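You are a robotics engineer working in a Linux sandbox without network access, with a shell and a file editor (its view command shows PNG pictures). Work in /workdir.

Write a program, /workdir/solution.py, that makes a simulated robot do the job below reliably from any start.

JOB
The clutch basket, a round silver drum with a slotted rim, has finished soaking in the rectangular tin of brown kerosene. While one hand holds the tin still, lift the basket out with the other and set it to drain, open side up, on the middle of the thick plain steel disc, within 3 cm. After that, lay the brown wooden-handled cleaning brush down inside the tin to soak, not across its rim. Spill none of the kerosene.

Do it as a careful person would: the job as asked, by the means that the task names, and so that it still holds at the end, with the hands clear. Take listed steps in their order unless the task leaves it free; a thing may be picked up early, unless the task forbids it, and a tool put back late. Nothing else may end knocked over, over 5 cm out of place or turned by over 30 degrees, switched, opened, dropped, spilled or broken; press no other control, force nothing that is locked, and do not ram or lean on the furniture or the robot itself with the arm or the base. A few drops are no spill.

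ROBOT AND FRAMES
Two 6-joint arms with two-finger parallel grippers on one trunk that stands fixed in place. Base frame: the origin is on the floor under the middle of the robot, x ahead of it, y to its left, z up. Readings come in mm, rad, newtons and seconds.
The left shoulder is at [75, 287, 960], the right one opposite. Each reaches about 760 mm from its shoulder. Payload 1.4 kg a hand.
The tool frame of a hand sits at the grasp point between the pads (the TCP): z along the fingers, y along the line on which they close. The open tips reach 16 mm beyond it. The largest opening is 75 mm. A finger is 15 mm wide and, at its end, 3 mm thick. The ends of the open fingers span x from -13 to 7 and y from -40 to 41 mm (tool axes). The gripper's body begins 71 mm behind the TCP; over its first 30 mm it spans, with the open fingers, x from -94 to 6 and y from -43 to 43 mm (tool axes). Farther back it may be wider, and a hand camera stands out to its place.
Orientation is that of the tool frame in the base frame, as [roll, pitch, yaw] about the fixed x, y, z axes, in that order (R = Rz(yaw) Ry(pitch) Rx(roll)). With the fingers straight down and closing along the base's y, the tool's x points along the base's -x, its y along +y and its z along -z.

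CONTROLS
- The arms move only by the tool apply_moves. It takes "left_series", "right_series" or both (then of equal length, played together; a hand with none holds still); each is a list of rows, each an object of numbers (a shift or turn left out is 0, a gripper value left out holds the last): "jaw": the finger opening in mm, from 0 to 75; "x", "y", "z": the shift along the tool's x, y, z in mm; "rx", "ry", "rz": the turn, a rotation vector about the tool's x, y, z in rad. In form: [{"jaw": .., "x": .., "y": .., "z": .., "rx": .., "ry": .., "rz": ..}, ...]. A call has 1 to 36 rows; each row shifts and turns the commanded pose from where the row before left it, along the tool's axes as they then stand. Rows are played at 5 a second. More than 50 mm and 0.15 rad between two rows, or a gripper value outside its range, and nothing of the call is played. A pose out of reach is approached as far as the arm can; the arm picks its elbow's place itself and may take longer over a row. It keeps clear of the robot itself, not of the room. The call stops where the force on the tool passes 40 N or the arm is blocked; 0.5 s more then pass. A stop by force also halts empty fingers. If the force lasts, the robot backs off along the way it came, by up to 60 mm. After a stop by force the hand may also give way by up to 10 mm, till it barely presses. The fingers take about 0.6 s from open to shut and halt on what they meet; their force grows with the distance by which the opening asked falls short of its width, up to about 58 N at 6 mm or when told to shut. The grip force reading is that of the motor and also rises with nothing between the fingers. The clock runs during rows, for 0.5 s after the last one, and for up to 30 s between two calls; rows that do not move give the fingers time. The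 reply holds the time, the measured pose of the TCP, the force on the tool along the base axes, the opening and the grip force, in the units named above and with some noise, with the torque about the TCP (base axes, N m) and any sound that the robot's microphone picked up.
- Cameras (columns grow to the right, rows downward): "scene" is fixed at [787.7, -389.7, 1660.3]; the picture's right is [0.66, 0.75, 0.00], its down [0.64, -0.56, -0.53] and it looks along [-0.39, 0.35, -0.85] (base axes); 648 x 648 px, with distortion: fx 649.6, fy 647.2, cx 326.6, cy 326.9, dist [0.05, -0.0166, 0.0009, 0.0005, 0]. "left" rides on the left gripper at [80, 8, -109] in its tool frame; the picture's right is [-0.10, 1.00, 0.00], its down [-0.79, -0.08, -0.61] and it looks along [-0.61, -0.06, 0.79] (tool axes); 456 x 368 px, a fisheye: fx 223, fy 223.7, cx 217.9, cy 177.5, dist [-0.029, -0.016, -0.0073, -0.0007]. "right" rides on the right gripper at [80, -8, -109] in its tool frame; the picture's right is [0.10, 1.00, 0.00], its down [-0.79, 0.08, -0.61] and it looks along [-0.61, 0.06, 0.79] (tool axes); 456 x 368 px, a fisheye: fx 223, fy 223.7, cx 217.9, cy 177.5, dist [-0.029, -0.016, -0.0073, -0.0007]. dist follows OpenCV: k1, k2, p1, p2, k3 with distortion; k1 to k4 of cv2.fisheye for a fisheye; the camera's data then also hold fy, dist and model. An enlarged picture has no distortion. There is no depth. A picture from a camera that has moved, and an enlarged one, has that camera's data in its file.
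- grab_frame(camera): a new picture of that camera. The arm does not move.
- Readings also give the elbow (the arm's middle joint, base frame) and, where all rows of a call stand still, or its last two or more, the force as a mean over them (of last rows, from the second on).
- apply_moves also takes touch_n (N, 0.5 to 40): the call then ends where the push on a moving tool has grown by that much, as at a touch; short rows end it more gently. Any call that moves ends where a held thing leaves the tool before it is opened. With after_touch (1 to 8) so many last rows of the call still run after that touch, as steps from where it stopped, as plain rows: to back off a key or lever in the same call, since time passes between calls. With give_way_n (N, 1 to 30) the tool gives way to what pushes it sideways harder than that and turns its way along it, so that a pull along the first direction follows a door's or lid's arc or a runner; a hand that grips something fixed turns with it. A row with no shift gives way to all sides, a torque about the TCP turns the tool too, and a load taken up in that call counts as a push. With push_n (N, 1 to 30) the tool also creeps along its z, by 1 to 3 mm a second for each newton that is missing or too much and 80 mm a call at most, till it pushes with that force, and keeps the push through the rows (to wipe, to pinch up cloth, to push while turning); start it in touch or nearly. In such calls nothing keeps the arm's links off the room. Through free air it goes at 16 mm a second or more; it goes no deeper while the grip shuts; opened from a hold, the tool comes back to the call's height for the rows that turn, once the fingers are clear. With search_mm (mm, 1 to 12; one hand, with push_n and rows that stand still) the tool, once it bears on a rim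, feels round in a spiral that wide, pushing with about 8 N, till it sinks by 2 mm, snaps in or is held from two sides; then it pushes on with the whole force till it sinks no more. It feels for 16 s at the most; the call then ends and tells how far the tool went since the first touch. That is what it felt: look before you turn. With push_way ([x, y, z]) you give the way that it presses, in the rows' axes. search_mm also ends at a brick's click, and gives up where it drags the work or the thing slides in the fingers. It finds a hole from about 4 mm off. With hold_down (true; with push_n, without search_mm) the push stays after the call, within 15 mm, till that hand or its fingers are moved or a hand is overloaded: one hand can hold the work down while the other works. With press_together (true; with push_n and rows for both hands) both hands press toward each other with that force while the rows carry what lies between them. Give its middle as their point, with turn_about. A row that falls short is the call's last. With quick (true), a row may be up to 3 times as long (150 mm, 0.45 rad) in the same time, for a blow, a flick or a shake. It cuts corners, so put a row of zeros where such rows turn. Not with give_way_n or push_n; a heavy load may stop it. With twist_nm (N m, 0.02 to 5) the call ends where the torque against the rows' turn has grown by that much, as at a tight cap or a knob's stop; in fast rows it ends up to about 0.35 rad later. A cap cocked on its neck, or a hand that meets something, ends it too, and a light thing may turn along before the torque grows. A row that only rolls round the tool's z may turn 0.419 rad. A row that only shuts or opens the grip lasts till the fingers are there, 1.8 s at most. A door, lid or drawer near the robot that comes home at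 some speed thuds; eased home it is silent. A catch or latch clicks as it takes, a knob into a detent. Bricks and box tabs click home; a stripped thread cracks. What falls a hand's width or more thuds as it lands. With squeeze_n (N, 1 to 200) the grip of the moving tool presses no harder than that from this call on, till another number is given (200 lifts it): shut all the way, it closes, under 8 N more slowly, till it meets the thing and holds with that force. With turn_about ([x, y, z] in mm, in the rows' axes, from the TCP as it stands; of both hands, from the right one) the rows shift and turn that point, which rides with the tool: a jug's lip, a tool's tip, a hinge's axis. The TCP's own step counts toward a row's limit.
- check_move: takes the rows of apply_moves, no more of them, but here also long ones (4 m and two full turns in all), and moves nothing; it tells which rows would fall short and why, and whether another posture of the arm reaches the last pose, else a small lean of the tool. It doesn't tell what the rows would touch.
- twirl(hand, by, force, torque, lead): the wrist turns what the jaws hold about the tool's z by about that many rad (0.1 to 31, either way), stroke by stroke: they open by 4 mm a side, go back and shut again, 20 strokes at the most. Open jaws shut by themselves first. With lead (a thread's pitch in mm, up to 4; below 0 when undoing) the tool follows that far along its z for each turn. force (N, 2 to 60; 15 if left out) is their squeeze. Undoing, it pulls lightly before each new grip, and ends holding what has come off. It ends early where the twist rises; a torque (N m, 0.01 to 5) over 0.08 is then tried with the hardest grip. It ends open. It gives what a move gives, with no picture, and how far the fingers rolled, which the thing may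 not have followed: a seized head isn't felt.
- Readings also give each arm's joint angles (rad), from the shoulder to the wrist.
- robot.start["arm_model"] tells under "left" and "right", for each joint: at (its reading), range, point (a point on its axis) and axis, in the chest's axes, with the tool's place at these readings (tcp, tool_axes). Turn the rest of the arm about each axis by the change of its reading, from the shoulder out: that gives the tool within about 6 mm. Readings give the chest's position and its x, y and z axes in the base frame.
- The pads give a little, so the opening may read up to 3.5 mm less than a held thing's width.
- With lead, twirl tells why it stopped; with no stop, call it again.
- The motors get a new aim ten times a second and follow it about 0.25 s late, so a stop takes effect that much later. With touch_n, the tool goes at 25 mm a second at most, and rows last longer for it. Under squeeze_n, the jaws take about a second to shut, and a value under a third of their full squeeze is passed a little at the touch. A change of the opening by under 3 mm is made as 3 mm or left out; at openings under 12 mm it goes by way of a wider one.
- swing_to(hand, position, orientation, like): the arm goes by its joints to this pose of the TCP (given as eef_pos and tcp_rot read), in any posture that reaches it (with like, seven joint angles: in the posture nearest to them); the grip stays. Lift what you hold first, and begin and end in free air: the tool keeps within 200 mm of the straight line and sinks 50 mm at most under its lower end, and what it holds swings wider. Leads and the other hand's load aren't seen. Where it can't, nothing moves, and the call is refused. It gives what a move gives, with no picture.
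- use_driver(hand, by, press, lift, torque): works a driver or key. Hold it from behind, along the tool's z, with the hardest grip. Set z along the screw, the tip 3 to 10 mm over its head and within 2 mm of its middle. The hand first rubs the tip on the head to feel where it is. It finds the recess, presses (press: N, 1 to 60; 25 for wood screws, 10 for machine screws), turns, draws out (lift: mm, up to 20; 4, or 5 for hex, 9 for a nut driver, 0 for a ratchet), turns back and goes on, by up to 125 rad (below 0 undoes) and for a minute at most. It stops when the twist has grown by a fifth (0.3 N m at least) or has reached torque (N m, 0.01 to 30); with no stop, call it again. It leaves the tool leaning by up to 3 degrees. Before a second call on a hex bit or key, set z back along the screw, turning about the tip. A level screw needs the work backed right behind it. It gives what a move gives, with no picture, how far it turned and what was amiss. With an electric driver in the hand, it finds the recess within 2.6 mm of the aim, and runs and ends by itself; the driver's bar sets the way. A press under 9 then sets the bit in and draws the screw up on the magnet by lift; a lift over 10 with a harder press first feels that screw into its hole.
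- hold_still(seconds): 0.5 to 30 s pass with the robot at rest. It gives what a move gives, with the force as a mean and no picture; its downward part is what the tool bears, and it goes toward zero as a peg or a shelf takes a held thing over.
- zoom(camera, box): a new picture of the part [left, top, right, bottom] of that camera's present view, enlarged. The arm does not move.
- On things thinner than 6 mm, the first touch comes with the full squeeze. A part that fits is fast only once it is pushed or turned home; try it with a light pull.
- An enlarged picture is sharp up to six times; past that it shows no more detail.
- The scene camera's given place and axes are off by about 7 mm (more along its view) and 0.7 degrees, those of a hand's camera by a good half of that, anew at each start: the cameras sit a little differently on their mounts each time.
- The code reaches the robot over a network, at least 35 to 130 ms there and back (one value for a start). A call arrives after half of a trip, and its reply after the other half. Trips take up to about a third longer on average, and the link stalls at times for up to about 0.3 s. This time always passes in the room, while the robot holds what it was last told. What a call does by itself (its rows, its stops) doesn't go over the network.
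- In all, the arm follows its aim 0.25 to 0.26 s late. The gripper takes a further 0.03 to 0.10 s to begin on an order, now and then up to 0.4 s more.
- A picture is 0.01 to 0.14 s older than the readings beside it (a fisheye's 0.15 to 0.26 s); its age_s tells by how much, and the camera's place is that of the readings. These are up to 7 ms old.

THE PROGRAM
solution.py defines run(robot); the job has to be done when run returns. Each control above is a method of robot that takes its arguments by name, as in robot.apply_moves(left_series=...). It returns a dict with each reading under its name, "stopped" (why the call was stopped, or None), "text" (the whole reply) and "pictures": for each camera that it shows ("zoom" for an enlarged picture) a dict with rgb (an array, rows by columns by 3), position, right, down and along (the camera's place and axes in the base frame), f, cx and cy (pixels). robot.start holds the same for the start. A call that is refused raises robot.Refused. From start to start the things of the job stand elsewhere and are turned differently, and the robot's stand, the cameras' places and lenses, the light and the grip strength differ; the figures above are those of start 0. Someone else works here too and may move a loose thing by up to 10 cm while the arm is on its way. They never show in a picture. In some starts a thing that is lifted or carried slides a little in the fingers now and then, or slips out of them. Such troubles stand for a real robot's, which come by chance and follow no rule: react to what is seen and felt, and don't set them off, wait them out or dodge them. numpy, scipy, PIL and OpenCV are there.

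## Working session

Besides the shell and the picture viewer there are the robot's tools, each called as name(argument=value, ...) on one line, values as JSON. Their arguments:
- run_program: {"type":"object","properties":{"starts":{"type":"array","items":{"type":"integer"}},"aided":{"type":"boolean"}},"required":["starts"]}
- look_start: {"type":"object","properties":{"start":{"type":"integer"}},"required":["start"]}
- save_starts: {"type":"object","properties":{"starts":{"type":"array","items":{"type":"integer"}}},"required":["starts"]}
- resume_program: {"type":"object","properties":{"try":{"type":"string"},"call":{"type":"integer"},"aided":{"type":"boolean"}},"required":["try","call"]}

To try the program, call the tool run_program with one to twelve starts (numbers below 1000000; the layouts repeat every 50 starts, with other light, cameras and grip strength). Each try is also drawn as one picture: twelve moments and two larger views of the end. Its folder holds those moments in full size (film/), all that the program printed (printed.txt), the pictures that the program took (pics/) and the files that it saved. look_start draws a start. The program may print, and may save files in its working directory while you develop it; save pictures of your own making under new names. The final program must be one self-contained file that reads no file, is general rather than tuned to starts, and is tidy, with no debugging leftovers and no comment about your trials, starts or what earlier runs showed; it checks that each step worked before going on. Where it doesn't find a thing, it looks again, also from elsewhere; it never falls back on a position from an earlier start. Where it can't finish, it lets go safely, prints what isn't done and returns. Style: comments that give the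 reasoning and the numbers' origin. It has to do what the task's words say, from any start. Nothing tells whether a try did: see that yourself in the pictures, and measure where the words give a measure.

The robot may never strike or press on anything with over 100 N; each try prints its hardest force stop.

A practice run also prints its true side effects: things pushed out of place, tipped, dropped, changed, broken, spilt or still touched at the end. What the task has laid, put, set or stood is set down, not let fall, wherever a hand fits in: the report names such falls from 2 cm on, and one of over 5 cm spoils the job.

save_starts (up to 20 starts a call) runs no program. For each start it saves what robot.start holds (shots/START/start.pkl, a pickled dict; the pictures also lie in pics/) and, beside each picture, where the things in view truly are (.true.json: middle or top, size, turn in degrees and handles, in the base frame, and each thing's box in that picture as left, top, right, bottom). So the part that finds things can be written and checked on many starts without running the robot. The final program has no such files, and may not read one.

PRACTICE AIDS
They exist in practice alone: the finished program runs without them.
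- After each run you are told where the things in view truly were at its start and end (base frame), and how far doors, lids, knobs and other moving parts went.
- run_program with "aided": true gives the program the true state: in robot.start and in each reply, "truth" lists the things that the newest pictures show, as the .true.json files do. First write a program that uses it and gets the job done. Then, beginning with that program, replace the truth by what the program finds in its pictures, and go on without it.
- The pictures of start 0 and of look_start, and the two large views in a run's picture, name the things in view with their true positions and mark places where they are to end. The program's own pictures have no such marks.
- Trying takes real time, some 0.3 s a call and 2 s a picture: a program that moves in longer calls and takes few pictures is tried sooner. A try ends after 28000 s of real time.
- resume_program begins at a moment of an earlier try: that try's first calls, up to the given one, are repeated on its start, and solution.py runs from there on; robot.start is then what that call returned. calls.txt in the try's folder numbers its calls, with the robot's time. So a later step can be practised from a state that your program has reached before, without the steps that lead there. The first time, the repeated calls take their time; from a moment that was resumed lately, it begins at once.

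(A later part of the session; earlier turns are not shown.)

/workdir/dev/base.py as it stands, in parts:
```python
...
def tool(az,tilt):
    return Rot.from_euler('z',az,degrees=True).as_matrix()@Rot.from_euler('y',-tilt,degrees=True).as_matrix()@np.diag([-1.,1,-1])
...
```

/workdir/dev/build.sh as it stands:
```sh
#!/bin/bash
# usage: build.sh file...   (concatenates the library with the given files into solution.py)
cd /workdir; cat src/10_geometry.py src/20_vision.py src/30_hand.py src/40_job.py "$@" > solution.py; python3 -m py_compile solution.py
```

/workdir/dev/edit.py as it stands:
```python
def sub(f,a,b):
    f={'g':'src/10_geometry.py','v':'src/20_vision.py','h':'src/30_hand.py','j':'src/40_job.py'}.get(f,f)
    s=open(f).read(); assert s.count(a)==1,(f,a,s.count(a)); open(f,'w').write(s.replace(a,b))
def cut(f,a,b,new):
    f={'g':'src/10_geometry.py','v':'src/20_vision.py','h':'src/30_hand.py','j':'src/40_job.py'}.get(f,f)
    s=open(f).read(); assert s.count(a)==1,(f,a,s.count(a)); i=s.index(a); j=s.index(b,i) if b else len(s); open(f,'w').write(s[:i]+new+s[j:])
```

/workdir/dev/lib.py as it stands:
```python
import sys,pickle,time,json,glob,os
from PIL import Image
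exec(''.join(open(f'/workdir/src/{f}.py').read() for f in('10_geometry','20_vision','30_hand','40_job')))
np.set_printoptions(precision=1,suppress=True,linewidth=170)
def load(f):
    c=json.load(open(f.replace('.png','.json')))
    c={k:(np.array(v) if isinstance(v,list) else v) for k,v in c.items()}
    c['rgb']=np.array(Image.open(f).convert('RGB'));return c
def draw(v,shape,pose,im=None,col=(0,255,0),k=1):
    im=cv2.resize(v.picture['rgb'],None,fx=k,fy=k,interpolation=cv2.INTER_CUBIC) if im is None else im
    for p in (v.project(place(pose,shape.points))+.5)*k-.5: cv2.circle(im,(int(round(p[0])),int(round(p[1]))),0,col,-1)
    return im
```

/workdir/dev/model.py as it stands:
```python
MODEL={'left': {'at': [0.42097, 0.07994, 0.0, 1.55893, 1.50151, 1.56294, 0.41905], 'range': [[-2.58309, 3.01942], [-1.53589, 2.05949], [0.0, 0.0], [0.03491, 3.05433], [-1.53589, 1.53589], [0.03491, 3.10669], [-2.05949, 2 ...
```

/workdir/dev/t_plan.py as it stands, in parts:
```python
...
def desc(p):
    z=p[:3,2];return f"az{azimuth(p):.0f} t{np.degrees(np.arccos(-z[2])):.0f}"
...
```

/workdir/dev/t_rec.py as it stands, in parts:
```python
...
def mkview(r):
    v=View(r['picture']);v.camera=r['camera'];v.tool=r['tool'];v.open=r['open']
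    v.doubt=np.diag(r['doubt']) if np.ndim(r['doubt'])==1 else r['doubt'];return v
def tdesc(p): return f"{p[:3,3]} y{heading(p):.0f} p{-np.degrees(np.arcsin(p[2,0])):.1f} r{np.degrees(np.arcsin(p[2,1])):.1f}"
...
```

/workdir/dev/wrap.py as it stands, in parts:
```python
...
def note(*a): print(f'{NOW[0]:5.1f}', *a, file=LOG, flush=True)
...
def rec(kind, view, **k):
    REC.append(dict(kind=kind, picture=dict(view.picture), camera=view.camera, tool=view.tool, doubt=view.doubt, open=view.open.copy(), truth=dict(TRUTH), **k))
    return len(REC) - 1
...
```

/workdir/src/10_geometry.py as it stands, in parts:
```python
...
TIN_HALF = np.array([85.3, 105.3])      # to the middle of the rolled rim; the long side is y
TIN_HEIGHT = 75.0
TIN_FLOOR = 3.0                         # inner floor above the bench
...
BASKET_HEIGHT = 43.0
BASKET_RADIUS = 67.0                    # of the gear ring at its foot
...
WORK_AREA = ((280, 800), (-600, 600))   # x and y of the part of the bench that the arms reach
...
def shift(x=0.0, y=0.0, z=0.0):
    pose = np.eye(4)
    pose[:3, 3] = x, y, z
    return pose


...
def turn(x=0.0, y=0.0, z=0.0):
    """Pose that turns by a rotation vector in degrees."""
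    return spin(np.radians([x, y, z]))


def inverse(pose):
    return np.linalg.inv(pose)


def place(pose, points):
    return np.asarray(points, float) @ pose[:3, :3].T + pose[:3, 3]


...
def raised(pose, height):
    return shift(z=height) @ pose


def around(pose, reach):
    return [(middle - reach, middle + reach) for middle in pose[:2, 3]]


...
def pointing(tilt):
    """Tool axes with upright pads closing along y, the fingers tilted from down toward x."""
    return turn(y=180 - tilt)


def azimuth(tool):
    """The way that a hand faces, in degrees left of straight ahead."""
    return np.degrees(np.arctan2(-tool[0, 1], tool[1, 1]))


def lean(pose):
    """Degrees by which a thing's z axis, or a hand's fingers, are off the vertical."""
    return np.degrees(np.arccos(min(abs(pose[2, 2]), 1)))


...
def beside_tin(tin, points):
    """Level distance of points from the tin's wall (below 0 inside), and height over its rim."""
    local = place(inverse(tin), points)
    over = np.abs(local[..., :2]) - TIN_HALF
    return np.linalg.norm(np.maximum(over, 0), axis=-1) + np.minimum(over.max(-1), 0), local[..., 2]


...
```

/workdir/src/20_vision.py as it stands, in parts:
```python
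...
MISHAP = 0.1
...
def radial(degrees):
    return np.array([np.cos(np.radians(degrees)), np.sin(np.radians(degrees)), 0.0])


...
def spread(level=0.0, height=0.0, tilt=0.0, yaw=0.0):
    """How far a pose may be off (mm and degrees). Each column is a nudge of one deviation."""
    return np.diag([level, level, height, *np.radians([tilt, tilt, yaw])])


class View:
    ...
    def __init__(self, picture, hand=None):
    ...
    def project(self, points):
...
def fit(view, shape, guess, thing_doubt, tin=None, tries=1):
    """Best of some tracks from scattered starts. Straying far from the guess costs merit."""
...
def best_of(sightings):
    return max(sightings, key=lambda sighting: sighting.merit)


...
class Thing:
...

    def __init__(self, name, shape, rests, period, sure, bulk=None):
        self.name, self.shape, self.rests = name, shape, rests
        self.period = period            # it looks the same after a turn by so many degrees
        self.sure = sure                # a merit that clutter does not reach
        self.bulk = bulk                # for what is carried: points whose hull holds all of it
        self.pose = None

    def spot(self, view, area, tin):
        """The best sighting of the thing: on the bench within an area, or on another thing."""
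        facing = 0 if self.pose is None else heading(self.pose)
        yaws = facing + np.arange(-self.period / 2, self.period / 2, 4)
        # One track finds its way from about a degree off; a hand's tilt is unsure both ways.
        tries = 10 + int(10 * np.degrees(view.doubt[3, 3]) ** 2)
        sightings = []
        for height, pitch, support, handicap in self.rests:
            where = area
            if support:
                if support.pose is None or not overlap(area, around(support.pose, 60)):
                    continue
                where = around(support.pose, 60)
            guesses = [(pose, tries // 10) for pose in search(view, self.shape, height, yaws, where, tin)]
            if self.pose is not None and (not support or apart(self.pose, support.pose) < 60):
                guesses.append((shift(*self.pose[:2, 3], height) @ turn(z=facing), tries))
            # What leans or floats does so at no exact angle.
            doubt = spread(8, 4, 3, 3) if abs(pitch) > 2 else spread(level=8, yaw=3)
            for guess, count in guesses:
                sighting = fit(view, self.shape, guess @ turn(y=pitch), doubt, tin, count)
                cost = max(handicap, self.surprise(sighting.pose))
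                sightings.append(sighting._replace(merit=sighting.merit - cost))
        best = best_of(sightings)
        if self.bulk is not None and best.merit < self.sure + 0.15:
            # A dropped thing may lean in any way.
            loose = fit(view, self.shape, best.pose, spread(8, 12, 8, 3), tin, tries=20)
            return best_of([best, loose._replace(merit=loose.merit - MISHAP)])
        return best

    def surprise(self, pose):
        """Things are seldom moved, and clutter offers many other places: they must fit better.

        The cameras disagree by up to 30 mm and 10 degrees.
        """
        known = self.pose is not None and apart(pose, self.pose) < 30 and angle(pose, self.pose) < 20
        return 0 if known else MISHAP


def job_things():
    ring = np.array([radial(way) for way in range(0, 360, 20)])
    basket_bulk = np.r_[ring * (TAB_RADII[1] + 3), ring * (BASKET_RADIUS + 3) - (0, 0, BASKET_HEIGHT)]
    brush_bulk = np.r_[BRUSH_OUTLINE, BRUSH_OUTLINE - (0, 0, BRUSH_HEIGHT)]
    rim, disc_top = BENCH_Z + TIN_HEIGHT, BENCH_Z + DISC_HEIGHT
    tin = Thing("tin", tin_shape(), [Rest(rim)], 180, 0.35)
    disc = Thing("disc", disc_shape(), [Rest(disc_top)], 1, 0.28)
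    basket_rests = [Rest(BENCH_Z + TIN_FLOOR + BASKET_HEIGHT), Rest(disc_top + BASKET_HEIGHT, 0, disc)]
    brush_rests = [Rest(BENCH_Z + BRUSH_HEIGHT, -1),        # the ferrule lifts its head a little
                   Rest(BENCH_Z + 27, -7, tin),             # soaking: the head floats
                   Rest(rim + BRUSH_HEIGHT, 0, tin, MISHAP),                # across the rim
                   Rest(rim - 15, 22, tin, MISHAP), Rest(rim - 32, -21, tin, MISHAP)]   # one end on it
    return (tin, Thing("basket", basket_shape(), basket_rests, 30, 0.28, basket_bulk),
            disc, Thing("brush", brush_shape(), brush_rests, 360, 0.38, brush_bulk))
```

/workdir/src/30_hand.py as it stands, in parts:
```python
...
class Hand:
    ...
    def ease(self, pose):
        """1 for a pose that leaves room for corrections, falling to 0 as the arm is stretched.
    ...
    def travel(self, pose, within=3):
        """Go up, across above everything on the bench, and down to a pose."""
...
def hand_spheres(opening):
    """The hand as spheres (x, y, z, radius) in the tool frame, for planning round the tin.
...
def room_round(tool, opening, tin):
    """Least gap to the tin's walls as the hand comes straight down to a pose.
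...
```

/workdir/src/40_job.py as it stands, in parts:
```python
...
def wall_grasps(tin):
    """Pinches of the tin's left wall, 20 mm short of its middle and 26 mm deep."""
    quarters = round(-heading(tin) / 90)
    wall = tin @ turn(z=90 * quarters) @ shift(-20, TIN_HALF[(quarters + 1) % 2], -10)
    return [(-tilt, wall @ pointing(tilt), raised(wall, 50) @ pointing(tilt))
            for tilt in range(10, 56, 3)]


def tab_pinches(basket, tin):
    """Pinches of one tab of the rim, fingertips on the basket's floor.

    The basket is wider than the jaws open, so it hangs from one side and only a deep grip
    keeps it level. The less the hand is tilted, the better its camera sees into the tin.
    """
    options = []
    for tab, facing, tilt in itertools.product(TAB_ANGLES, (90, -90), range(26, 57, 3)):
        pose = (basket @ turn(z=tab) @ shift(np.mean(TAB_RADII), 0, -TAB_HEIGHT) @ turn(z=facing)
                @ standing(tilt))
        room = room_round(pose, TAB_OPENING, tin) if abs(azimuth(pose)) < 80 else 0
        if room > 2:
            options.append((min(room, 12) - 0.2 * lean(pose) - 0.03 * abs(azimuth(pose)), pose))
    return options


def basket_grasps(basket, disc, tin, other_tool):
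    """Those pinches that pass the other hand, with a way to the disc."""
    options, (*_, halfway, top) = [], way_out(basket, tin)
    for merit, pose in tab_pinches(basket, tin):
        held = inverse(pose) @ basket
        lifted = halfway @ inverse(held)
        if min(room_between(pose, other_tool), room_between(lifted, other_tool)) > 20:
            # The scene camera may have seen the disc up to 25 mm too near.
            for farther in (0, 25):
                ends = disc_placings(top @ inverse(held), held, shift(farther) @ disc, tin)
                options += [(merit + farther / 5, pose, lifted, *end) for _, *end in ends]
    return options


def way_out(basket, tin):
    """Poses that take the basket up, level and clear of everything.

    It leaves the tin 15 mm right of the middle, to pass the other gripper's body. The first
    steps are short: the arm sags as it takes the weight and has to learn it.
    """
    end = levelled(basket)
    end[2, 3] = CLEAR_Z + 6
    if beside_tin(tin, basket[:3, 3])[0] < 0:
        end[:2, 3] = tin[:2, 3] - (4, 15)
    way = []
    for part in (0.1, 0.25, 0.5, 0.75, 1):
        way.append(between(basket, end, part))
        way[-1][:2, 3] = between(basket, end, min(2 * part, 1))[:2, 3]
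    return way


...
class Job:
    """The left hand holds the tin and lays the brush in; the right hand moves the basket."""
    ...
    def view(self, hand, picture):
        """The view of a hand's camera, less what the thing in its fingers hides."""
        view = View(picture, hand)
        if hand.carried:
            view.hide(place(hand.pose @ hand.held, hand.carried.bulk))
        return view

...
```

```bash
cd /workdir && cat > dev/x.py <<'E'
from t_rec import *
def leaning_baskets(tin):
    depth, width = TIN_HEIGHT - TIN_FLOOR, 2 * BASKET_RADIUS
    for quarter, side, tilt, along, phase in itertools.product(range(4), (0, 180), (15, 25, 35, 45, 55), range(-60, 61, 20), (0, 10, 20)):
        foot = min(depth / np.tan(np.radians(tilt)), width * np.cos(np.radians(tilt)))
        pose = (tin @ turn(z=90 * quarter) @ shift(TIN_HALF[quarter % 2], along, -depth) @ turn(z=side)
                @ shift(-foot) @ turn(y=-tilt) @ shift(BASKET_RADIUS, 0, BASKET_HEIGHT) @ turn(z=phase))
        if side or abs(along) < TIN_HALF[1 - quarter % 2] - BASKET_RADIUS + 5: yield pose
R=pickle.load(open('runs/015_start1/rec.pkl','rb'));ims=[]
for n in range(11,32):
    r=R[n]
    if r['name']!='basket':continue
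    th=job_things()[1];v=mkview(r);T=r['truth'].get('basket');t0=time.time()
    S=[fit(v,th.shape,g,spread(8,5,5,4),r['tin'],1) for g in leaning_baskets(r['tin'])]
    S.sort(key=lambda s:-s.merit);b=best_of([fit(v,th.shape,s.pose,spread(6,5,5,4),r['tin'],8) for s in S[:4]])
    print(n,'scene' if v.open.shape[0]>600 else 'hand',len(S),np.array([s.merit for s in S[:8]])*100,f'{b.merit:.2f}',tdesc(b.pose),T and (T['centre'],T['tilt']),f'{time.time()-t0:.1f}s')
    im=draw(v,th.shape,v.tool@inverse(b.tool)@b.pose,k=2);c=(v.project(place(r['tin'],[(0,-50,0)]))[0]*2).astype(int);c=np.clip(c,170,np.array(im.shape[1::-1])-170);ims.append(im[c[1]-170:c[1]+170,c[0]-170:c[0]+170][::-1,::-1])
ims=ims[:8]
Image.fromarray(np.vstack([np.hstack(ims[:4]),np.hstack(ims[4:])])).save('dev/a.png')
E
python3 dev/x.py
```

```text
12 hand 660 [48.5 47.6 46.9 46.9 46.6 46.5 46.2 46.1] 0.49 [777.2 -36.3 826.2] y-158 p-23.4 r-8.4 ([606.0, -66.0, 818.0], 32) 3.1s
13 scene 660 [67.6 43.2 36.1 32.3 31.4 29.7 28.5 28.3] 0.68 [617.2 -60.9 840.8] y-91 p-32.6 r-0.1 ([606.0, -66.0, 818.0], 32) 4.8s
14 hand 660 [30.5 26.2 25.2 25.  24.9 24.5 23.8 23.7] 0.31 [634.3 -10.  828.2] y101 p-25.8 r-5.3 ([606.0, -66.0, 818.0], 32) 3.9s
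15 scene 660 [68.9 43.3 36.8 36.1 31.7 31.2 29.1 28.9] 0.69 [617.3 -61.  840.8] y-91 p-32.6 r-0.2 ([606.0, -66.0, 818.0], 32) 5.0s
16 hand 660 [23.  22.  21.3 21.2 21.  20.4 20.4 19.6] 0.23 [630.6 -56.5 824. ] y11 p-11.5 r-3.7 ([606.0, -66.0, 818.0], 32) 3.5s
17 scene 660 [69.  44.  40.7 36.9 36.1 30.9 30.3 27.8] 0.69 [616.4 -60.6 840.5] y-91 p-32.5 r-0.1 ([606.0, -66.0, 818.0], 32) 4.8s
18 hand 660 [32.5 28.4 28.3 28.  27.9 27.4 27.4 26.6] 0.33 [595.5 -59.3 838.4] y-90 p-35.6 r1.0 ([606.0, -66.0, 818.0], 32) 3.9s
19 scene 660 [69.4 42.7 37.3 36.1 31.5 30.4 28.8 27.5] 0.70 [616.6 -60.7 840.5] y-92 p-32.5 r0.1 ([606.0, -66.0, 818.0], 32) 4.6s
20 hand 660 [28.7 27.5 26.  23.8 23.2 23.  23.  22.3] 0.30 [595.9 -98.4 838. ] y-91 p-53.3 r-1.8 ([606.0, -65.0, 818.0], 32) 4.4s
21 scene 660 [68.3 43.9 36.5 34.9 32.5 32.  29.6 29.1] 0.69 [617.4 -61.  840.9] y-91 p-32.5 r-0.1 ([606.0, -65.0, 818.0], 32) 4.7s
22 scene 660 [68.3 43.9 36.1 34.9 32.3 30.6 30.4 29.1] 0.69 [617.3 -60.9 840.8] y-91 p-32.5 r-0.1 ([606.0, -65.0, 818.0], 32) 4.8s
23 hand 660 [28.9 25.5 24.8 24.2 24.  23.7 23.4 23.2] 0.29 [625.3   4.7 821.7] y10 p-17.5 r-1.5 ([606.0, -65.0, 818.0], 32) 3.9s
24 scene 660 [68.2 43.6 43.  36.3 33.7 32.2 29.3 28.6] 0.68 [617.  -60.8 840.7] y-91 p-32.5 r-0.1 ([606.0, -65.0, 818.0], 32) 4.8s
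25 hand 660 [24.4 21.3 20.6 20.5 20.1 19.4 19.  18.8] 0.28 [630.7 -57.  837.6] y8 p-34.9 r-2.6 ([606.0, -65.0, 818.0], 32) 3.4s
26 scene 660 [69.2 66.7 44.2 35.3 30.8 30.6 30.  27.9] 0.69 [617.  -60.8 840.7] y-91 p-32.4 r-0.0 ([606.0, -65.0, 818.0], 32) 4.7s
27 hand 660 [35.7 29.2 29.  28.7 28.  27.9 27.7 27.6] 0.36 [597.1 -59.1 838. ] y-90 p-35.8 r0.8 ([606.0, -65.0, 818.0], 32) 3.9s
28 scene 660 [68.5 44.2 34.6 33.  30.7 30.5 29.7 27.9] 0.69 [616.9 -60.6 840.6] y-91 p-32.4 r-0.1 ([606.0, -65.0, 818.0], 32) 4.7s
29 hand 660 [27.  26.9 25.3 23.7 23.4 23.1 22.4 22.3] 0.27 [636.  -93.4 841.7] y-57 p-51.4 r-15.6 ([606.0, -65.0, 818.0], 32) 4.5s
30 scene 660 [68.1 43.1 38.3 34.8 34.5 32.4 30.  29.5] 0.68 [617.5 -60.9 840.9] y-92 p-32.4 r0.0 ([606.0, -65.0, 818.0], 32) 4.4s
31 scene 660 [68.3 43.9 43.  35.1 34.3 31.5 31.3 30.1] 0.68 [617.4 -60.8 840.8] y-92 p-32.4 r0.0 ([606.0, -65.0, 818.0], 32) 4.7s
```

View /workdir/dev/a.png

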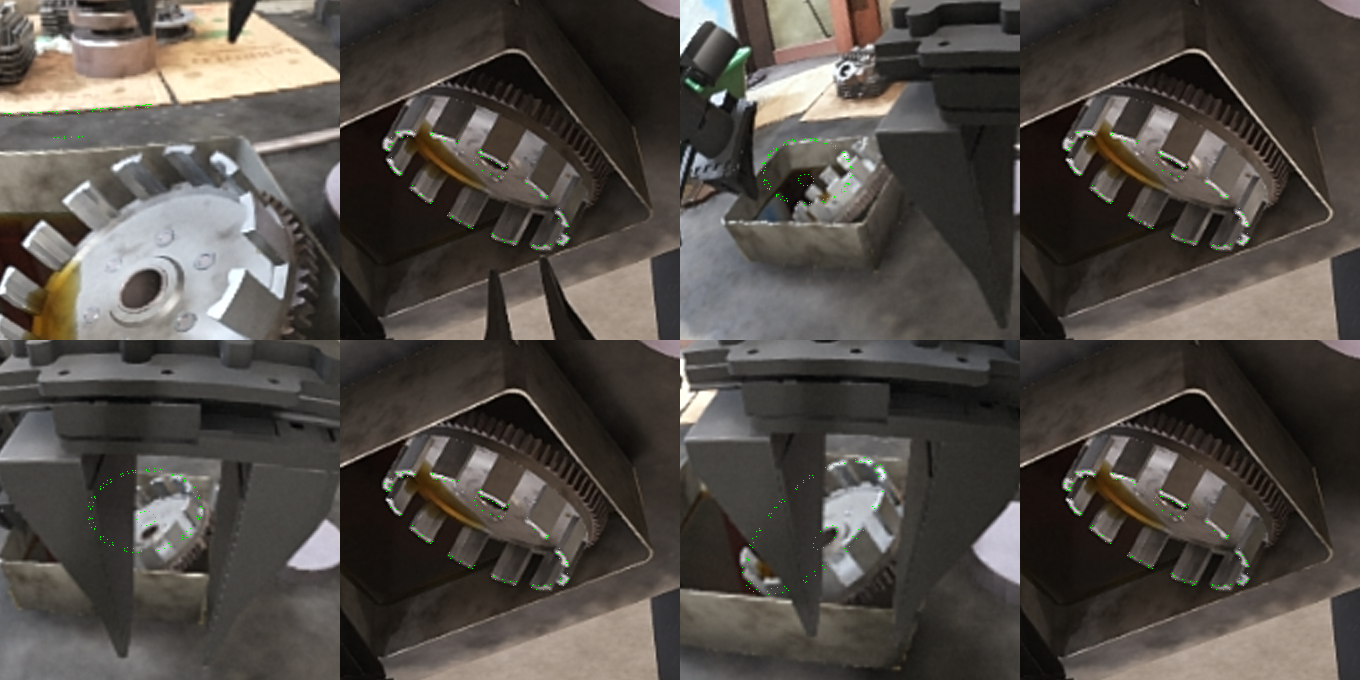

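```bash
cd /workdir && cat > dev/x.py <<'E'
from edit import *
cut('v',"        best = best_of(sightings)\n        if self.bulk","    def surprise(",'''        best = best_of(sightings)
        if self.bulk is not None and best.merit < self.sure + 0.15:
            return best_of([best, self.spot_leaning(view, best.pose, tin)])
        return best

    def spot_leaning(self, view, roughly, tin):
        """A dropped thing may lean in any way: try it as it was last seen, and against the tin.

        The latter is left to the scene camera. From low down, clutter fits too many of those poses.
        """
        guesses, known = [roughly], self.pose is not None and lean(self.pose) > 10
        if known:
            guesses.append(self.pose)
        if self.leanings and tin is not None and not view.hand:
            trials = [fit(view, self.shape, pose, spread(8, 5, 5, 4), tin) for pose in self.leanings(tin)]
            guesses += [trial.pose for trial in sorted(trials, key=lambda trial: -trial.merit)[:8]]
        best = best_of(fit(view, self.shape, pose, spread(8, 10, 7, 4), tin, 30) for pose in guesses)
        return best._replace(merit=best.merit - (self.surprise(best.pose) if known else MISHAP))

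''')
sub('v',"def __init__(self, name, shape, rests, period, sure, bulk=None):","def __init__(self, name, shape, rests, period, sure, bulk=None, leanings=None):")
sub('v',"        self.pose = None\n\n    def spot(","        self.leanings = leanings        # gives the poses in which it can lean on a tin\n        self.pose = None\n\n    def spot(")
sub('v',"def job_things():",'''def leaning_baskets(tin):
    """The basket with one edge on the ground and its underside against a wall, inside or outside."""
    depth = TIN_HEIGHT - TIN_FLOOR
    for wall, outside, tilt, along, yaw in itertools.product(
            range(4), (0, 180), (15, 25, 35, 45, 55), range(-60, 61, 20), (0, 10, 20)):
        foot = min(depth / np.sin(np.radians(tilt)), 2 * BASKET_RADIUS) * np.cos(np.radians(tilt))
        if outside or abs(along) < TIN_HALF[1 - wall % 2] - BASKET_RADIUS + 5:
            yield (tin @ turn(z=90 * wall) @ shift(TIN_HALF[wall % 2], along, -depth) @ turn(z=outside)
                   @ shift(-foot) @ turn(y=-tilt) @ shift(BASKET_RADIUS, 0, BASKET_HEIGHT) @ turn(z=yaw))


def job_things():''')
sub('v',"30, 0.28, basket_bulk)","30, 0.28, basket_bulk, leaning_baskets)")
sub('j',"""    \"\"\"Pinches of the tin's left wall, 20 mm short of its middle and 26 mm deep.\"\"\"""","""    \"\"\"Pinches of the tin's left wall, 26 mm deep.

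    They lie 50 mm short of its middle, where the round basket passes the gripper's body.
    \"\"\"""")
sub('j',"shift(-20, TIN_HALF","shift(-50, TIN_HALF")
sub('j',"""    It leaves the tin 15 mm right of the middle, to pass the other gripper's body. The first
    steps are short: the arm sags as it takes the weight and has to learn it.""","""    It leaves the tin through the middle. The first steps are short: the arm sags as it takes
    the weight and has to learn it.""")
sub('j',"tin[:2, 3] - (4, 15)","tin[:2, 3] - (2, 3)")
E
python3 dev/x.py && cat > dev/x.py <<'E'
from t_plan import *
# gap between the rising basket and the left hand, for each tilt of that hand
tin=shift(560,20,835);th=job_things()[1]
ring=np.array([radial(w) for w in range(0,360,5)]);B=np.concatenate([ring*61.5-(0,0,z) for z in (0,10,20,30)]+[ring*67-(0,0,z) for z in (33,43)])
S=hand_spheres(4)
body=np.array([(x,y,z,0) for x in np.linspace(-94,6,21) for y in (-43,43) for z in (-71,-86,-101)]);S=np.r_[S,body]
for x0,off in ((-20,(4,15)),(-50,(2,3)),(-50,(0,6))):
  out=[]
  for t in (10,16,22,28,34,40):
    tool=tin@shift(x0,105.3,-10)@pointing(t);P=place(tool,S[:,:3])
    out.append(min((np.linalg.norm(P[:,None]-(B+(560-off[0],20-off[1],z)),axis=2)-S[:,3:]).min() for z in range(850,925,10)))
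  print(x0,off,np.array(out))
R_=pickle.load(open('runs/015_start1/rec.pkl','rb'))
from t_rec import mkview,tdesc
r=R_[13];things=job_things();things[0].pose=r['tin'];th=things[1];t0=time.time();b=th.spot(mkview(r),WORK_AREA,r['tin']);print(b.merit,tdesc(b.pose),time.time()-t0)
for n in (12,14,18,27):
    r=R_[n];th.pose=b.pose;s=th.spot(mkview(r),around(b.pose,130),r['tin']);print(n,round(s.merit,2),tdesc(s.pose))
E
python3 dev/x.py
```

```text
-20 (4, 15) [15.6 16.  16.1 16.1 16.  16.8]
-50 (2, 3) [ 3.9  4.2  4.1  6.4 10.6 15.2]
-50 (0, 6) [ 7.1  7.6  7.3  9.5 13.6 18.5]
0.5815811422124498 [618.2 -61.4 843. ] y-91 p-32.6 r-0.2 7.007205247879028
12 0.56 [612.4 -59.4 838.9] y-91 p-31.2 r0.3
14 0.21 [634.1 -10.1 827. ] y101 p-25.9 r-5.3
18 0.4 [600.8 -57.5 838. ] y-90 p-32.8 r-0.5
27 0.36 [596.9 -59.  838.5] y-90 p-35.8 r0.9
```

```bash
cd /workdir && cat > dev/x.py <<'E'
from edit import *
sub('j',"""    They lie 50 mm short of its middle, where the round basket passes the gripper's body.
""","""    Set 50 mm short of the wall's middle and tilted by about 37 degrees, the gripper's body
    stays 15 mm from the rising basket.
""")
sub('j',"return [(-tilt, wall","return [(-abs(tilt - 37), wall")
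sub('j',"for tilt in range(10, 56, 3)]","for tilt in range(25, 50, 3)]")
sub('j',"tin[:2, 3] - (2, 3)","tin[:2, 3] - (2, 6)")
sub('j',"It leaves the tin through the middle. The first","It leaves the tin near the middle. The first")
E
python3 dev/x.py && python3 dev/t_plan.py 1 3 4 6 9 | cut -c1-80; cat runs/015_start1/calls.txt | sed -n 36,52p | cut -c1-200; cat dev/exp6.py dev/model.py | cut -c1-200 | head -40
```

```text
1 [610. -30.] az-0 t37 | az-15 t41 16 | az-15 t41 0.4s | [684. 243.] [y105 s-20 
3 [610.  70.] az-0 t37 | az15 t47 3 | az15 t47 0.4s | [489. 348.] [y-129 s-30 k0
4 [510.  70.] az-0 t37 | az-15 t26 18 | az-15 t26 0.2s | [504. 306.] [y-6 s-30 k
6 [510. -30.] az-0 t37 | az-15 t26 18 | az-15 t26 0.2s | [420. 304.] [y-49 s-30 
9 [560. -30.] az-0 t37 | az-15 t26 18 | az-15 t26 0.2s | [590. 191.] [y1 s-30 k0
36 45.8 s apply_moves
37 46.8 s apply_moves
38 48.0 s apply_moves
39 49.1 s apply_moves
40 50.1 s apply_moves
41 51.0 s apply_moves
42 52.6 s apply_moves
43 53.7 s apply_moves
44 55.1 s apply_moves
45 56.3 s apply_moves
46 57.1 s apply_moves
47 58.1 s apply_moves
48 59.2 s apply_moves
49 60.2 s apply_moves
50 60.2 s grab_frame
51 61.3 s grab_frame
52 66.2 s apply_moves

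np.set_printoptions(precision=1,suppress=True,linewidth=170)
def run(robot):
    robot.start.setdefault('arm_model',MODEL)
    R=Hand(robot,'right')
    def see(tag,zoom=True):
        r=robot.grab_frame(camera='scene');T={t['name'].split()[-1]:t for t in r['truth']}['basket']
        print(tag,R.pose[:3,3],R.opening,T['centre'],T['tilt'],T['yaw'])
        if zoom:
            c=View(r['pictures']['scene']).project(R.pose[:3,3]);robot.zoom(camera='scene',box=[int(c[0]-45),int(c[1]-55),int(c[0]+75),int(c[1]+65)])
            robot.grab_frame(camera='right')
    see('start',False)
    L=Hand(robot,'left');L.jaws(30);L.move(raised(L.pose,60));L.move(shift(-40,120,20)@L.pose)
    see('left away',False)
    for k in range(10):
        try: R.drive(raised(R.command,5),60)
        except Trouble as e: print(e);see('lost',False);break
        see('up',False)

MODEL={'left': {'at': [0.42097, 0.07994, 0.0, 1.55893, 1.50151, 1.56294, 0.41905], 'range': [[-2.58309, 3.01942], [-1.53589, 2.05949], [0.0, 0.0], [0.03491, 3.05433], [-1.53589, 1.53589], [0.03491, 3.
```

```bash
cd /workdir && cat > dev/x.py <<'E'
from t_plan import *
for xy in ((610,70),(620,75),(610,20)):
  tin=shift(*xy,835);basket=raised(tin,-29);print(xy)
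  for m,p in tab_pinches(basket,tin):
    e=R.ease(p)
    if e>0 and abs(azimuth(p))<50: print('  ',desc(p),'room',round(room_round(p,30,tin)),'ease',round(e,2),'lifted',round(R.ease(raised(p,50)),2),'merit',round(m-10*(1-min(e,R.ease(raised(p,50)))),1))
E
python3 dev/x.py
```

```text
(610, 70)
   az-15 t44 room 12 ease 0.36 lifted 0.0 merit -7.2
   az-15 t47 room 9 ease 0.73 lifted 0.41 merit -7.2
   az-15 t50 room 4 ease 1.0 lifted 0.78 merit -8.2
   az15 t44 room 2 ease 0.86 lifted 0.59 merit -11.2
   az15 t47 room 3 ease 1.0 lifted 1.0 merit -6.8
(620, 75)
   az-15 t47 room 9 ease 0.19 lifted 0.0 merit -11.3
   az-15 t50 room 4 ease 0.6 lifted 0.29 merit -13.1
   az15 t44 room 2 ease 0.38 lifted 0.0 merit -17.2
   az15 t47 room 3 ease 0.85 lifted 0.61 merit -10.7
(610, 20)
   az15 t44 room 12 ease 0.3 lifted 0.0 merit -7.3
   az15 t47 room 9 ease 0.78 lifted 0.53 merit -6.1
   az15 t50 room 4 ease 1.0 lifted 0.94 merit -6.5
   az-15 t35 room 20 ease 0.55 lifted 0.01 merit -5.4
   az-15 t38 room 20 ease 0.91 lifted 0.57 merit -0.4
   az-15 t41 room 16 ease 1.0 lifted 0.93 merit 2.6
   az-15 t44 room 12 ease 1.0 lifted 1.0 merit 2.7
   az-15 t47 room 9 ease 1.0 lifted 1.0 merit -1.3
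   az-15 t50 room 4 ease 1.0 lifted 1.0 merit -6.0
   az15 t44 room 2 ease 1.0 lifted 1.0 merit -7.2
   az15 t47 room 3 ease 1.0 lifted 1.0 merit -6.8
   az45 t44 room 5 ease 0.34 lifted 0.0 merit -15.3
   az45 t47 room 4 ease 0.81 lifted 0.56 merit -10.8
```

```bash
cd /workdir && cat > dev/x.py <<'E'
from edit import *
sub('j',"""            options.append((min(room, 12) - 0.2 * lean(pose) - 0.03 * abs(azimuth(pose)), pose))""",
"""            # Room counts twice up to 8 mm, which is twice what the cameras get wrong.
            merit = min(room, 8) + min(room, 12) - 0.2 * lean(pose) - 0.03 * abs(azimuth(pose))
            options.append((merit, pose))""")
E
python3 dev/x.py; cat > dev/resume.py <<'E'

_run2 = run
_init = Job.__init__
def init(self, robot):
    _init(self, robot)
    self.left.shut = self.left.opening < 10
    if self.left.shut: self.tin.pose = shift(614, -33, 835)
Job.__init__ = init
def run(robot):
    robot.start.setdefault('arm_model', MODEL)
    _run2(robot)
E
dev/build.sh dev/wrap.py dev/model.py dev/resume.py; sed -n 10,22p runs/015_start1/log.txt | cut -c1-160
```

```text
 19.9 left lowered [592.6  63.1 825. ] az2 t34 [-0.   0.4 -0.2 -0.   0.   0. ]
 23.6 left grip 3.9
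 25.0 right plan [598.6 -90.2 798.9] az-15 t38
 29.1 #7 spot tin right m0.44 [618.1 -34.8 835. ] y-0 p-0 r0 hand [-1.  -2.6  2.  -2.8  0.3  1.7] T[611.0, -31.0, 797.0] y-90.0 s0
 29.1 #8 spot basket right m0.73 [615.  -36.3 806. ] y-0 p-0 r0 hand [-0.1  0.2 -4.2 -0.1  0.2  0.1] T[611.0, -31.0, 785.0] y-90.0 s0
 33.2 #9 spot tin right m0.24 [615.7 -36.7 835. ] y-0 p-0 r0 hand [0.2 0.1 0.5 0.2 0.2 0. ] T[611.0, -31.0, 797.0] y-90.0 s0
 33.2 #10 spot basket right m0.57 [613.9 -35.  806. ] y-1 p-0 r0 hand [ 0.1 -0.1 -0.8  0.2  0.2 -0. ] T[611.0, -31.0, 785.0] y-90.0 s0
 37.9 right lowered [598.  -92.  804.9] az-16 t38 [ 0.1 -0.9 -0.6  0.   0.  -0.1]
 40.4 right touch -2.9 [ 3.1  0.4 -2.9  0.3 -0.8 -0.2]
 42.9 right grip 5.3
 46.8 right MISS [598.9 -94.6 807. ] az-16 t38 [-6.1 -3.1 -4.2 -0.8  1.6  0.2] [-0.2 -0.9 -0.9 -1.5  0.2 -0.1]
 57.1   ! play the right hand stopped short: stopped in row 1 (right hand): the held thing left the tool; the commanded pose is now the measured one
 57.1   ! move the right hand stopped short: stopped in row 1 (right hand): the held thing left the tool; the commanded pose is now the measured one
```

resume_program(try="015_start1", call=49, aided=true)

```text
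start 1: the program ran to its end; ended at 333 s after 197 calls; force stops 0; side effects: none; picture: runs/021_start1/film.png
truly, at the start (base frame, mm): clutch basket middle [610.0, -30.0, 785.0], turned -90.0 degrees; kerosene wash tin middle [610.0, -30.0, 797.0], turned -90.0 degrees; steel anvil disc middle [662.0, -244.0, 773.0], turned 113.0 degrees; cleaning brush middle [684.0, 243.0, 767.0], turned 105.0 degrees
truly, at the end (base frame, mm): clutch basket middle [657.0, -241.0, 808.0], turned -94.0 degrees; kerosene wash tin middle [610.0, -32.0, 797.0], turned -90.0 degrees; steel anvil disc middle [662.0, -244.0, 773.0], turned 113.0 degrees; cleaning brush middle [591.0, -13.0, 781.0], turned -55.0 degrees
truly, parts that move: main bearing ring turns from 0 (shut) to 360 (open) degrees: 0 at the start, 0 to 0 on the way, 0 at the end; lower bearing ring turns from 0 (shut) to 360 (open) degrees: 0 at the start, 0 to 0 on the way, 0 at the end; connecting rod turns from 0 (shut) to 360 (open) degrees: 0 at the start, 0 to 0 on the way, 0 at the end
Trying again: the right hand stopped short: out of reach
Trying again: the left hand stopped short: stopped in row 9 (left hand): the held thing left the tool; the commanded pose is now the measured one
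Trying again: the left hand stopped short: stopped in row 6 (left hand): the held thing left the tool; the commanded pose is now the measured one
Done: the basket drains on the disc and the brush soaks in the tin.
```

```bash
cd /workdir && cut -c1-165 runs/021_start1/log.txt | head -42
```

```text
 60.2 #0 spot brush scene m0.71 [689.9 239.4 772.5] y104 p-1 r0 hand [ 0.   0.   2.2 -0.  -0.   0. ] T[684.0, 243.0, 767.0] y105.0 s1
 60.2 #1 spot disc scene m0.80 [ 663.2 -246.5  786. ] y-0 p-0 r0 hand [ 0.   0.   0.8 -0.  -0.   0. ] T[662.0, -244.0, 773.0] y113.0 s0
 60.2 #2 spot basket scene m0.58 [617.6 -60.9 842.2] y-91 p-33 r-0 hand [ 0.   0.  -1.8 -0.  -0.   0. ] T[606.0, -66.0, 818.0] y-91.0 s32
 71.1 right plan [ 632.1 -113.7  866.3] az17 t47
 76.1 #3 spot tin right m0.64 [617.  -30.5 835. ] y-1 p-0 r0 hand [-1.1 -0.9  1.4 -2.7  0.6  1.1] T[611.0, -31.0, 797.0] y-90.0 s0
 76.1 #4 spot basket right m0.61 [610.4 -56.2 839.9] y-92 p-32 r1 hand [ 0.4 -0.3  0.4 -0.1 -0.2 -0.2] T[606.0, -66.0, 818.0] y-91.0 s32
 81.2 #5 spot tin right m0.55 [618.3 -31.7 835. ] y-1 p-0 r0 hand [-0.1  0.1 -0.4 -0.1 -0.1  0.1] T[611.0, -31.0, 797.0] y-90.0 s0
 81.2 #6 spot basket right m0.56 [610.5 -57.3 838.9] y-92 p-32 r1 hand [-0.   0.1  0.2  0.   0.   0. ] T[606.0, -65.0, 818.0] y-91.0 s32
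 83.4   ! play the right hand stopped short: out of reach
 83.4   ! lower the right hand stopped short: out of reach
 86.5 right plan [651.  -98.9 854.2] az48 t40
 89.8 #7 spot tin right m0.63 [618.1 -31.  835. ] y-1 p-0 r0 hand [-0.  -0.  -1.8  0.2  0.6 -0. ] T[611.0, -31.0, 797.0] y-90.0 s0
 89.8 #8 spot basket right m0.62 [611.1 -57.5 839.3] y-92 p-32 r1 hand [-0.   0.  -0.1  0.   0.   0. ] T[606.0, -65.0, 818.0] y-91.0 s32
 92.7 right MISS [651.6 -99.  900. ] az48 t39 [ 0.2  0.9  7.6  0.4 -0.5 -0. ] [-0.4  0.6 -2.   1.3 -0.2 -0.3]
 93.6 #9 spot tin right m0.51 [617.1 -28.6 835. ] y-0 p-0 r0 hand [ 0.1 -0.2 -0.2  0.4 -0.  -0. ] T[611.0, -31.0, 797.0] y-90.0 s0
 93.6 #10 spot basket right m0.60 [610.7 -54.6 838.4] y-92 p-32 r1 hand [ 0.  -0.2  0.1 -0.   0.   0. ] T[606.0, -65.0, 818.0] y-91.0 s32
 97.3 right lowered [650.9 -77.9 883.2] az48 t40 [ 0.6  0.7 -2.5  0.1 -0.1  0.1]
100.2 right lowered [651.  -93.2 858.6] az48 t40 [ 1.1 -1.   2.4  0.1 -0.1  0.1]
102.3 right grip 5.1
106.3 right MISS [645.9 -91.5 851.7] az47 t40 [-6.1 -1.3 -6.4 -0.7  1.4  0. ] [-0.3 -2.3 -2.3 -0.8  0.  -0.7]
114.0 right plan [ 694.  -289.1  815.1] az44 t56
123.4 right MISS [ 680.  -289.1  900. ] az44 t56 [-3.1 -0.4 -8.7  0.1  0.8  0.1] [-0.4 -2.2 -4.1 -1.3 -4.2  1.6]
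123.4 #11 held basket m0.15 [ 642.3 -251.1  910.6] y-92 p-0 r-2 slid [-0.4 -0.5  4.8 -0.4  1.2  0.3] open 5.3 T[636.0, -244.0, 872.0] y-93.0 s9
123.4 #12 spot disc right m0.79 [ 667.5 -242.6  786. ] y-1 p-0 r0 hand [ 0.3  0.4 -5.2 -0.   0.8 -0.1] T[662.0, -244.0, 773.0] y113.0 s0
132.9 right lowered [ 698.3 -285.1  825.1] az44 t56 [-3.  -0.3 -2.7 -0.1  0.8  0.5]
134.3 right touch 5.2 [ 0.1  1.5  5.2  0.2 -0.   0.1]
137.2 right release [ 697.7 -287.1  820. ] az43 t56
141.5 #13 spot basket right m0.56 [ 660.  -244.8  829. ] y-95 p-0 r0 hand [ 0.  -0.  -0.1 -0.1 -0.1 -0. ] T[657.0, -241.0, 808.0] y-94.0 s0
141.5 #14 spot disc right m0.09 [ 705.8 -246.7  786. ] y-2 p-0 r0 hand [-0.   0.3  1.   0.2 -0.1  0. ] T[662.0, -244.0, 773.0] y113.0 s0
146.9 right MISS [ 280. -220. 1010.] az-0 t0 [ 5.7  4.3  9.8  0.7 -1.2 -0.3] [-0.4 -0.1 -0.8  1.4  0.1 -0.2]
148.1 left release [592.3  64.  831.2] az3 t36
150.8 #15 spot tin left m0.51 [622.9 -41.3 835. ] y2 p-0 r0 hand [ 1.4  0.1 -5.8 -0.   2.3  0.6] T[611.0, -32.0, 797.0] y-90.0 s0
153.8 left plan [694.8 220.  776.3] az-36 t40
159.2 #16 spot brush left m0.82 [682.3 236.4 772.5] y106 p-1 r0 hand [ 0.   0.2  0.5 -0.5  0.  -0.2] T[684.0, 243.0, 767.0] y105.0 s1
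159.2 left plan [688.  217.1 776.3] az-44 t40
165.3 #17 spot brush left m0.80 [681.1 235.5 772.5] y107 p-1 r0 hand [ 0.1  0.1  0.2 -0.4 -0.3 -0. ] T[684.0, 243.0, 767.0] y105.0 s1
173.0 left lowered [686.9 216.2 782.3] az-43 t40 [-0.3  0.2 -1.9  0.1  0.5 -0. ]
175.5 left touch -2.0 [ 0.7 -0.7 -2.  -0.6 -0.6  0. ]
178.3 left grip 20.0
180.6   ! play the left hand stopped short: stopped in row 9 (left hand): the held thing left the tool; the commanded pose is now the measured one
180.6   ! move the left hand stopped short: stopped in row 9 (left hand): the held thing left the tool; the commanded pose is now the measured one
182.7 left release [657.7 217.5 870.7] az-43 t39
```

View /workdir/runs/021_start1/film.png

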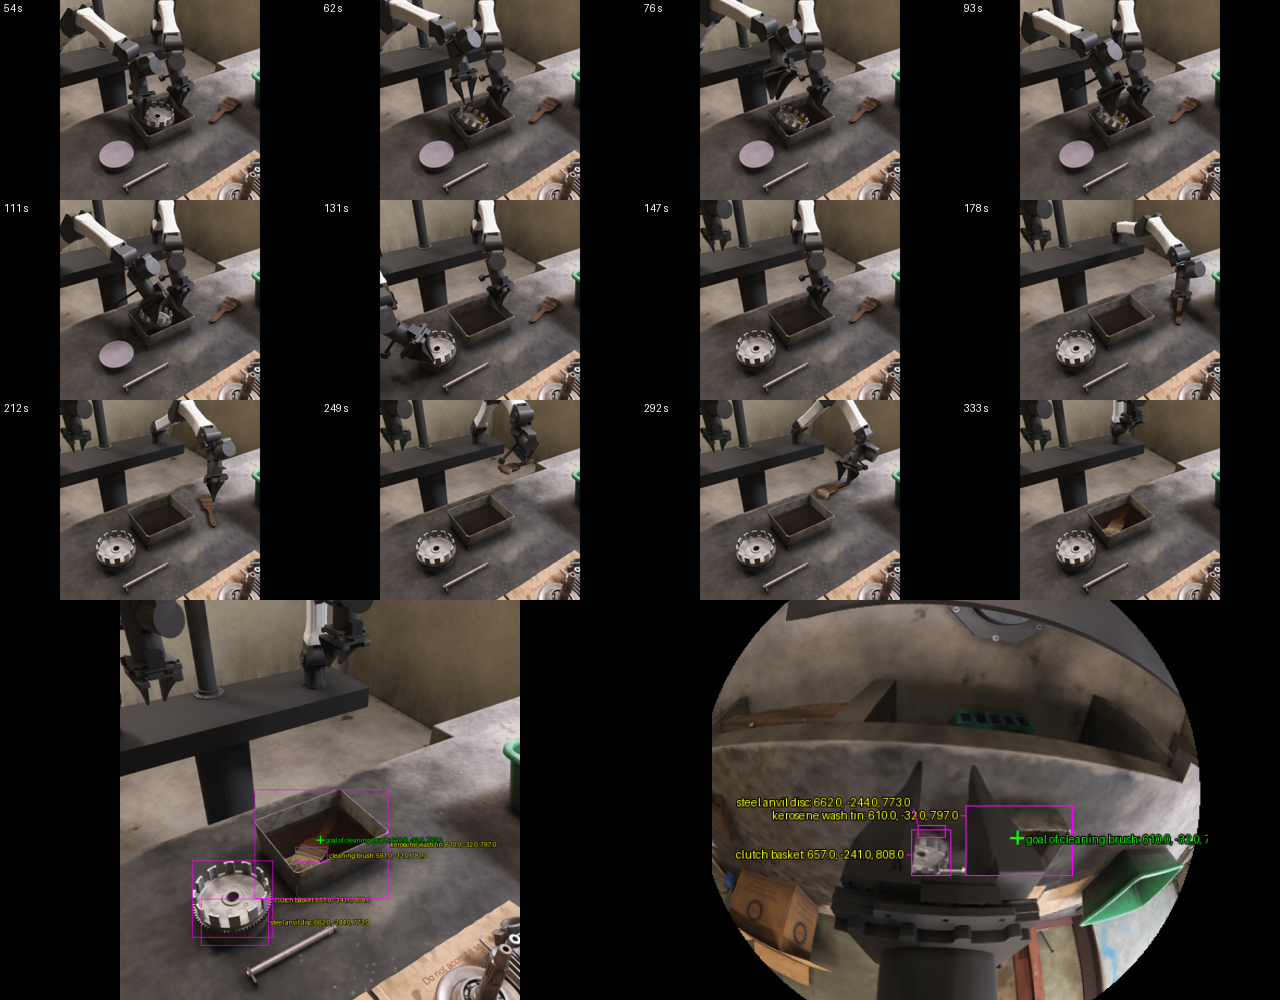

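```bash
cd /workdir && cat > dev/x.py <<'E'
from edit import *
sub('j',"""        lifted = halfway @ inverse(held)
""","""        above, lifted = shift(*35 * basket[:3, 2]) @ pose, halfway @ inverse(held)
""")
sub('j',"(merit + farther / 5, pose, lifted, *end)","(merit + farther / 5, pose, above, lifted, *end)")
E
python3 dev/x.py; cat > dev/fake.py <<'E'

# ---- development only: stands in for someone moving things, by shifting what the program believes
_need = Job.need
_come = Job.come_over
FAKE = dict(early=0, late=set())
def rng_for(self): return np.random.default_rng(int(abs(self.robot.start['left_eef_pos'][0]) * 10 + abs(self.robot.start['right_eef_pos'][1]) * 1000))
def need(self, hand, *things):
    _need(self, hand, *things)
    if things == (self.disc, self.basket) and not FAKE['early']:
        FAKE['early'] = 1; g = rng_for(self); FAKE['g'] = g
        for th in (self.disc, self.brush):
            for _ in range(100):
                p = shift(*95 * radial(g.uniform(0, 360))) @ th.pose @ turn(z=g.uniform(-40, 40) * (th is self.brush))
                if beside_tin(self.tin.pose, place(p, th.shape.points))[0].min() > 35 and 370 < p[0, 3] < 680: break
            th.pose = p; note('FAKE early', th.name, tdesc(p))
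Job.need = need
def come(self, hand, thing, plan):
    goal = _come(self, hand, thing, plan)
    if thing in (self.disc, self.brush) and thing not in FAKE['late']:
        FAKE['late'].add(thing); g = FAKE['g']; d = g.choice([35, 50, 65, 80, 100])
        for _ in range(100):
            s = shift(*d * radial(g.uniform(0, 360)))
            if beside_tin(self.tin.pose, place(s @ thing.pose, thing.shape.points))[0].min() > 40 and hand.ease(s @ goal) > .5 and hand.ease(s @ hand.pose) > .2: break
        else: return goal
        note('FAKE late', thing.name, s[:3, 3]); thing.pose = s @ thing.pose; goal = s @ goal
        hand.travel(s @ hand.pose)
    return goal
Job.come_over = come
E
dev/build.sh dev/wrap.py dev/fake.py
```

```text
(no output)
```

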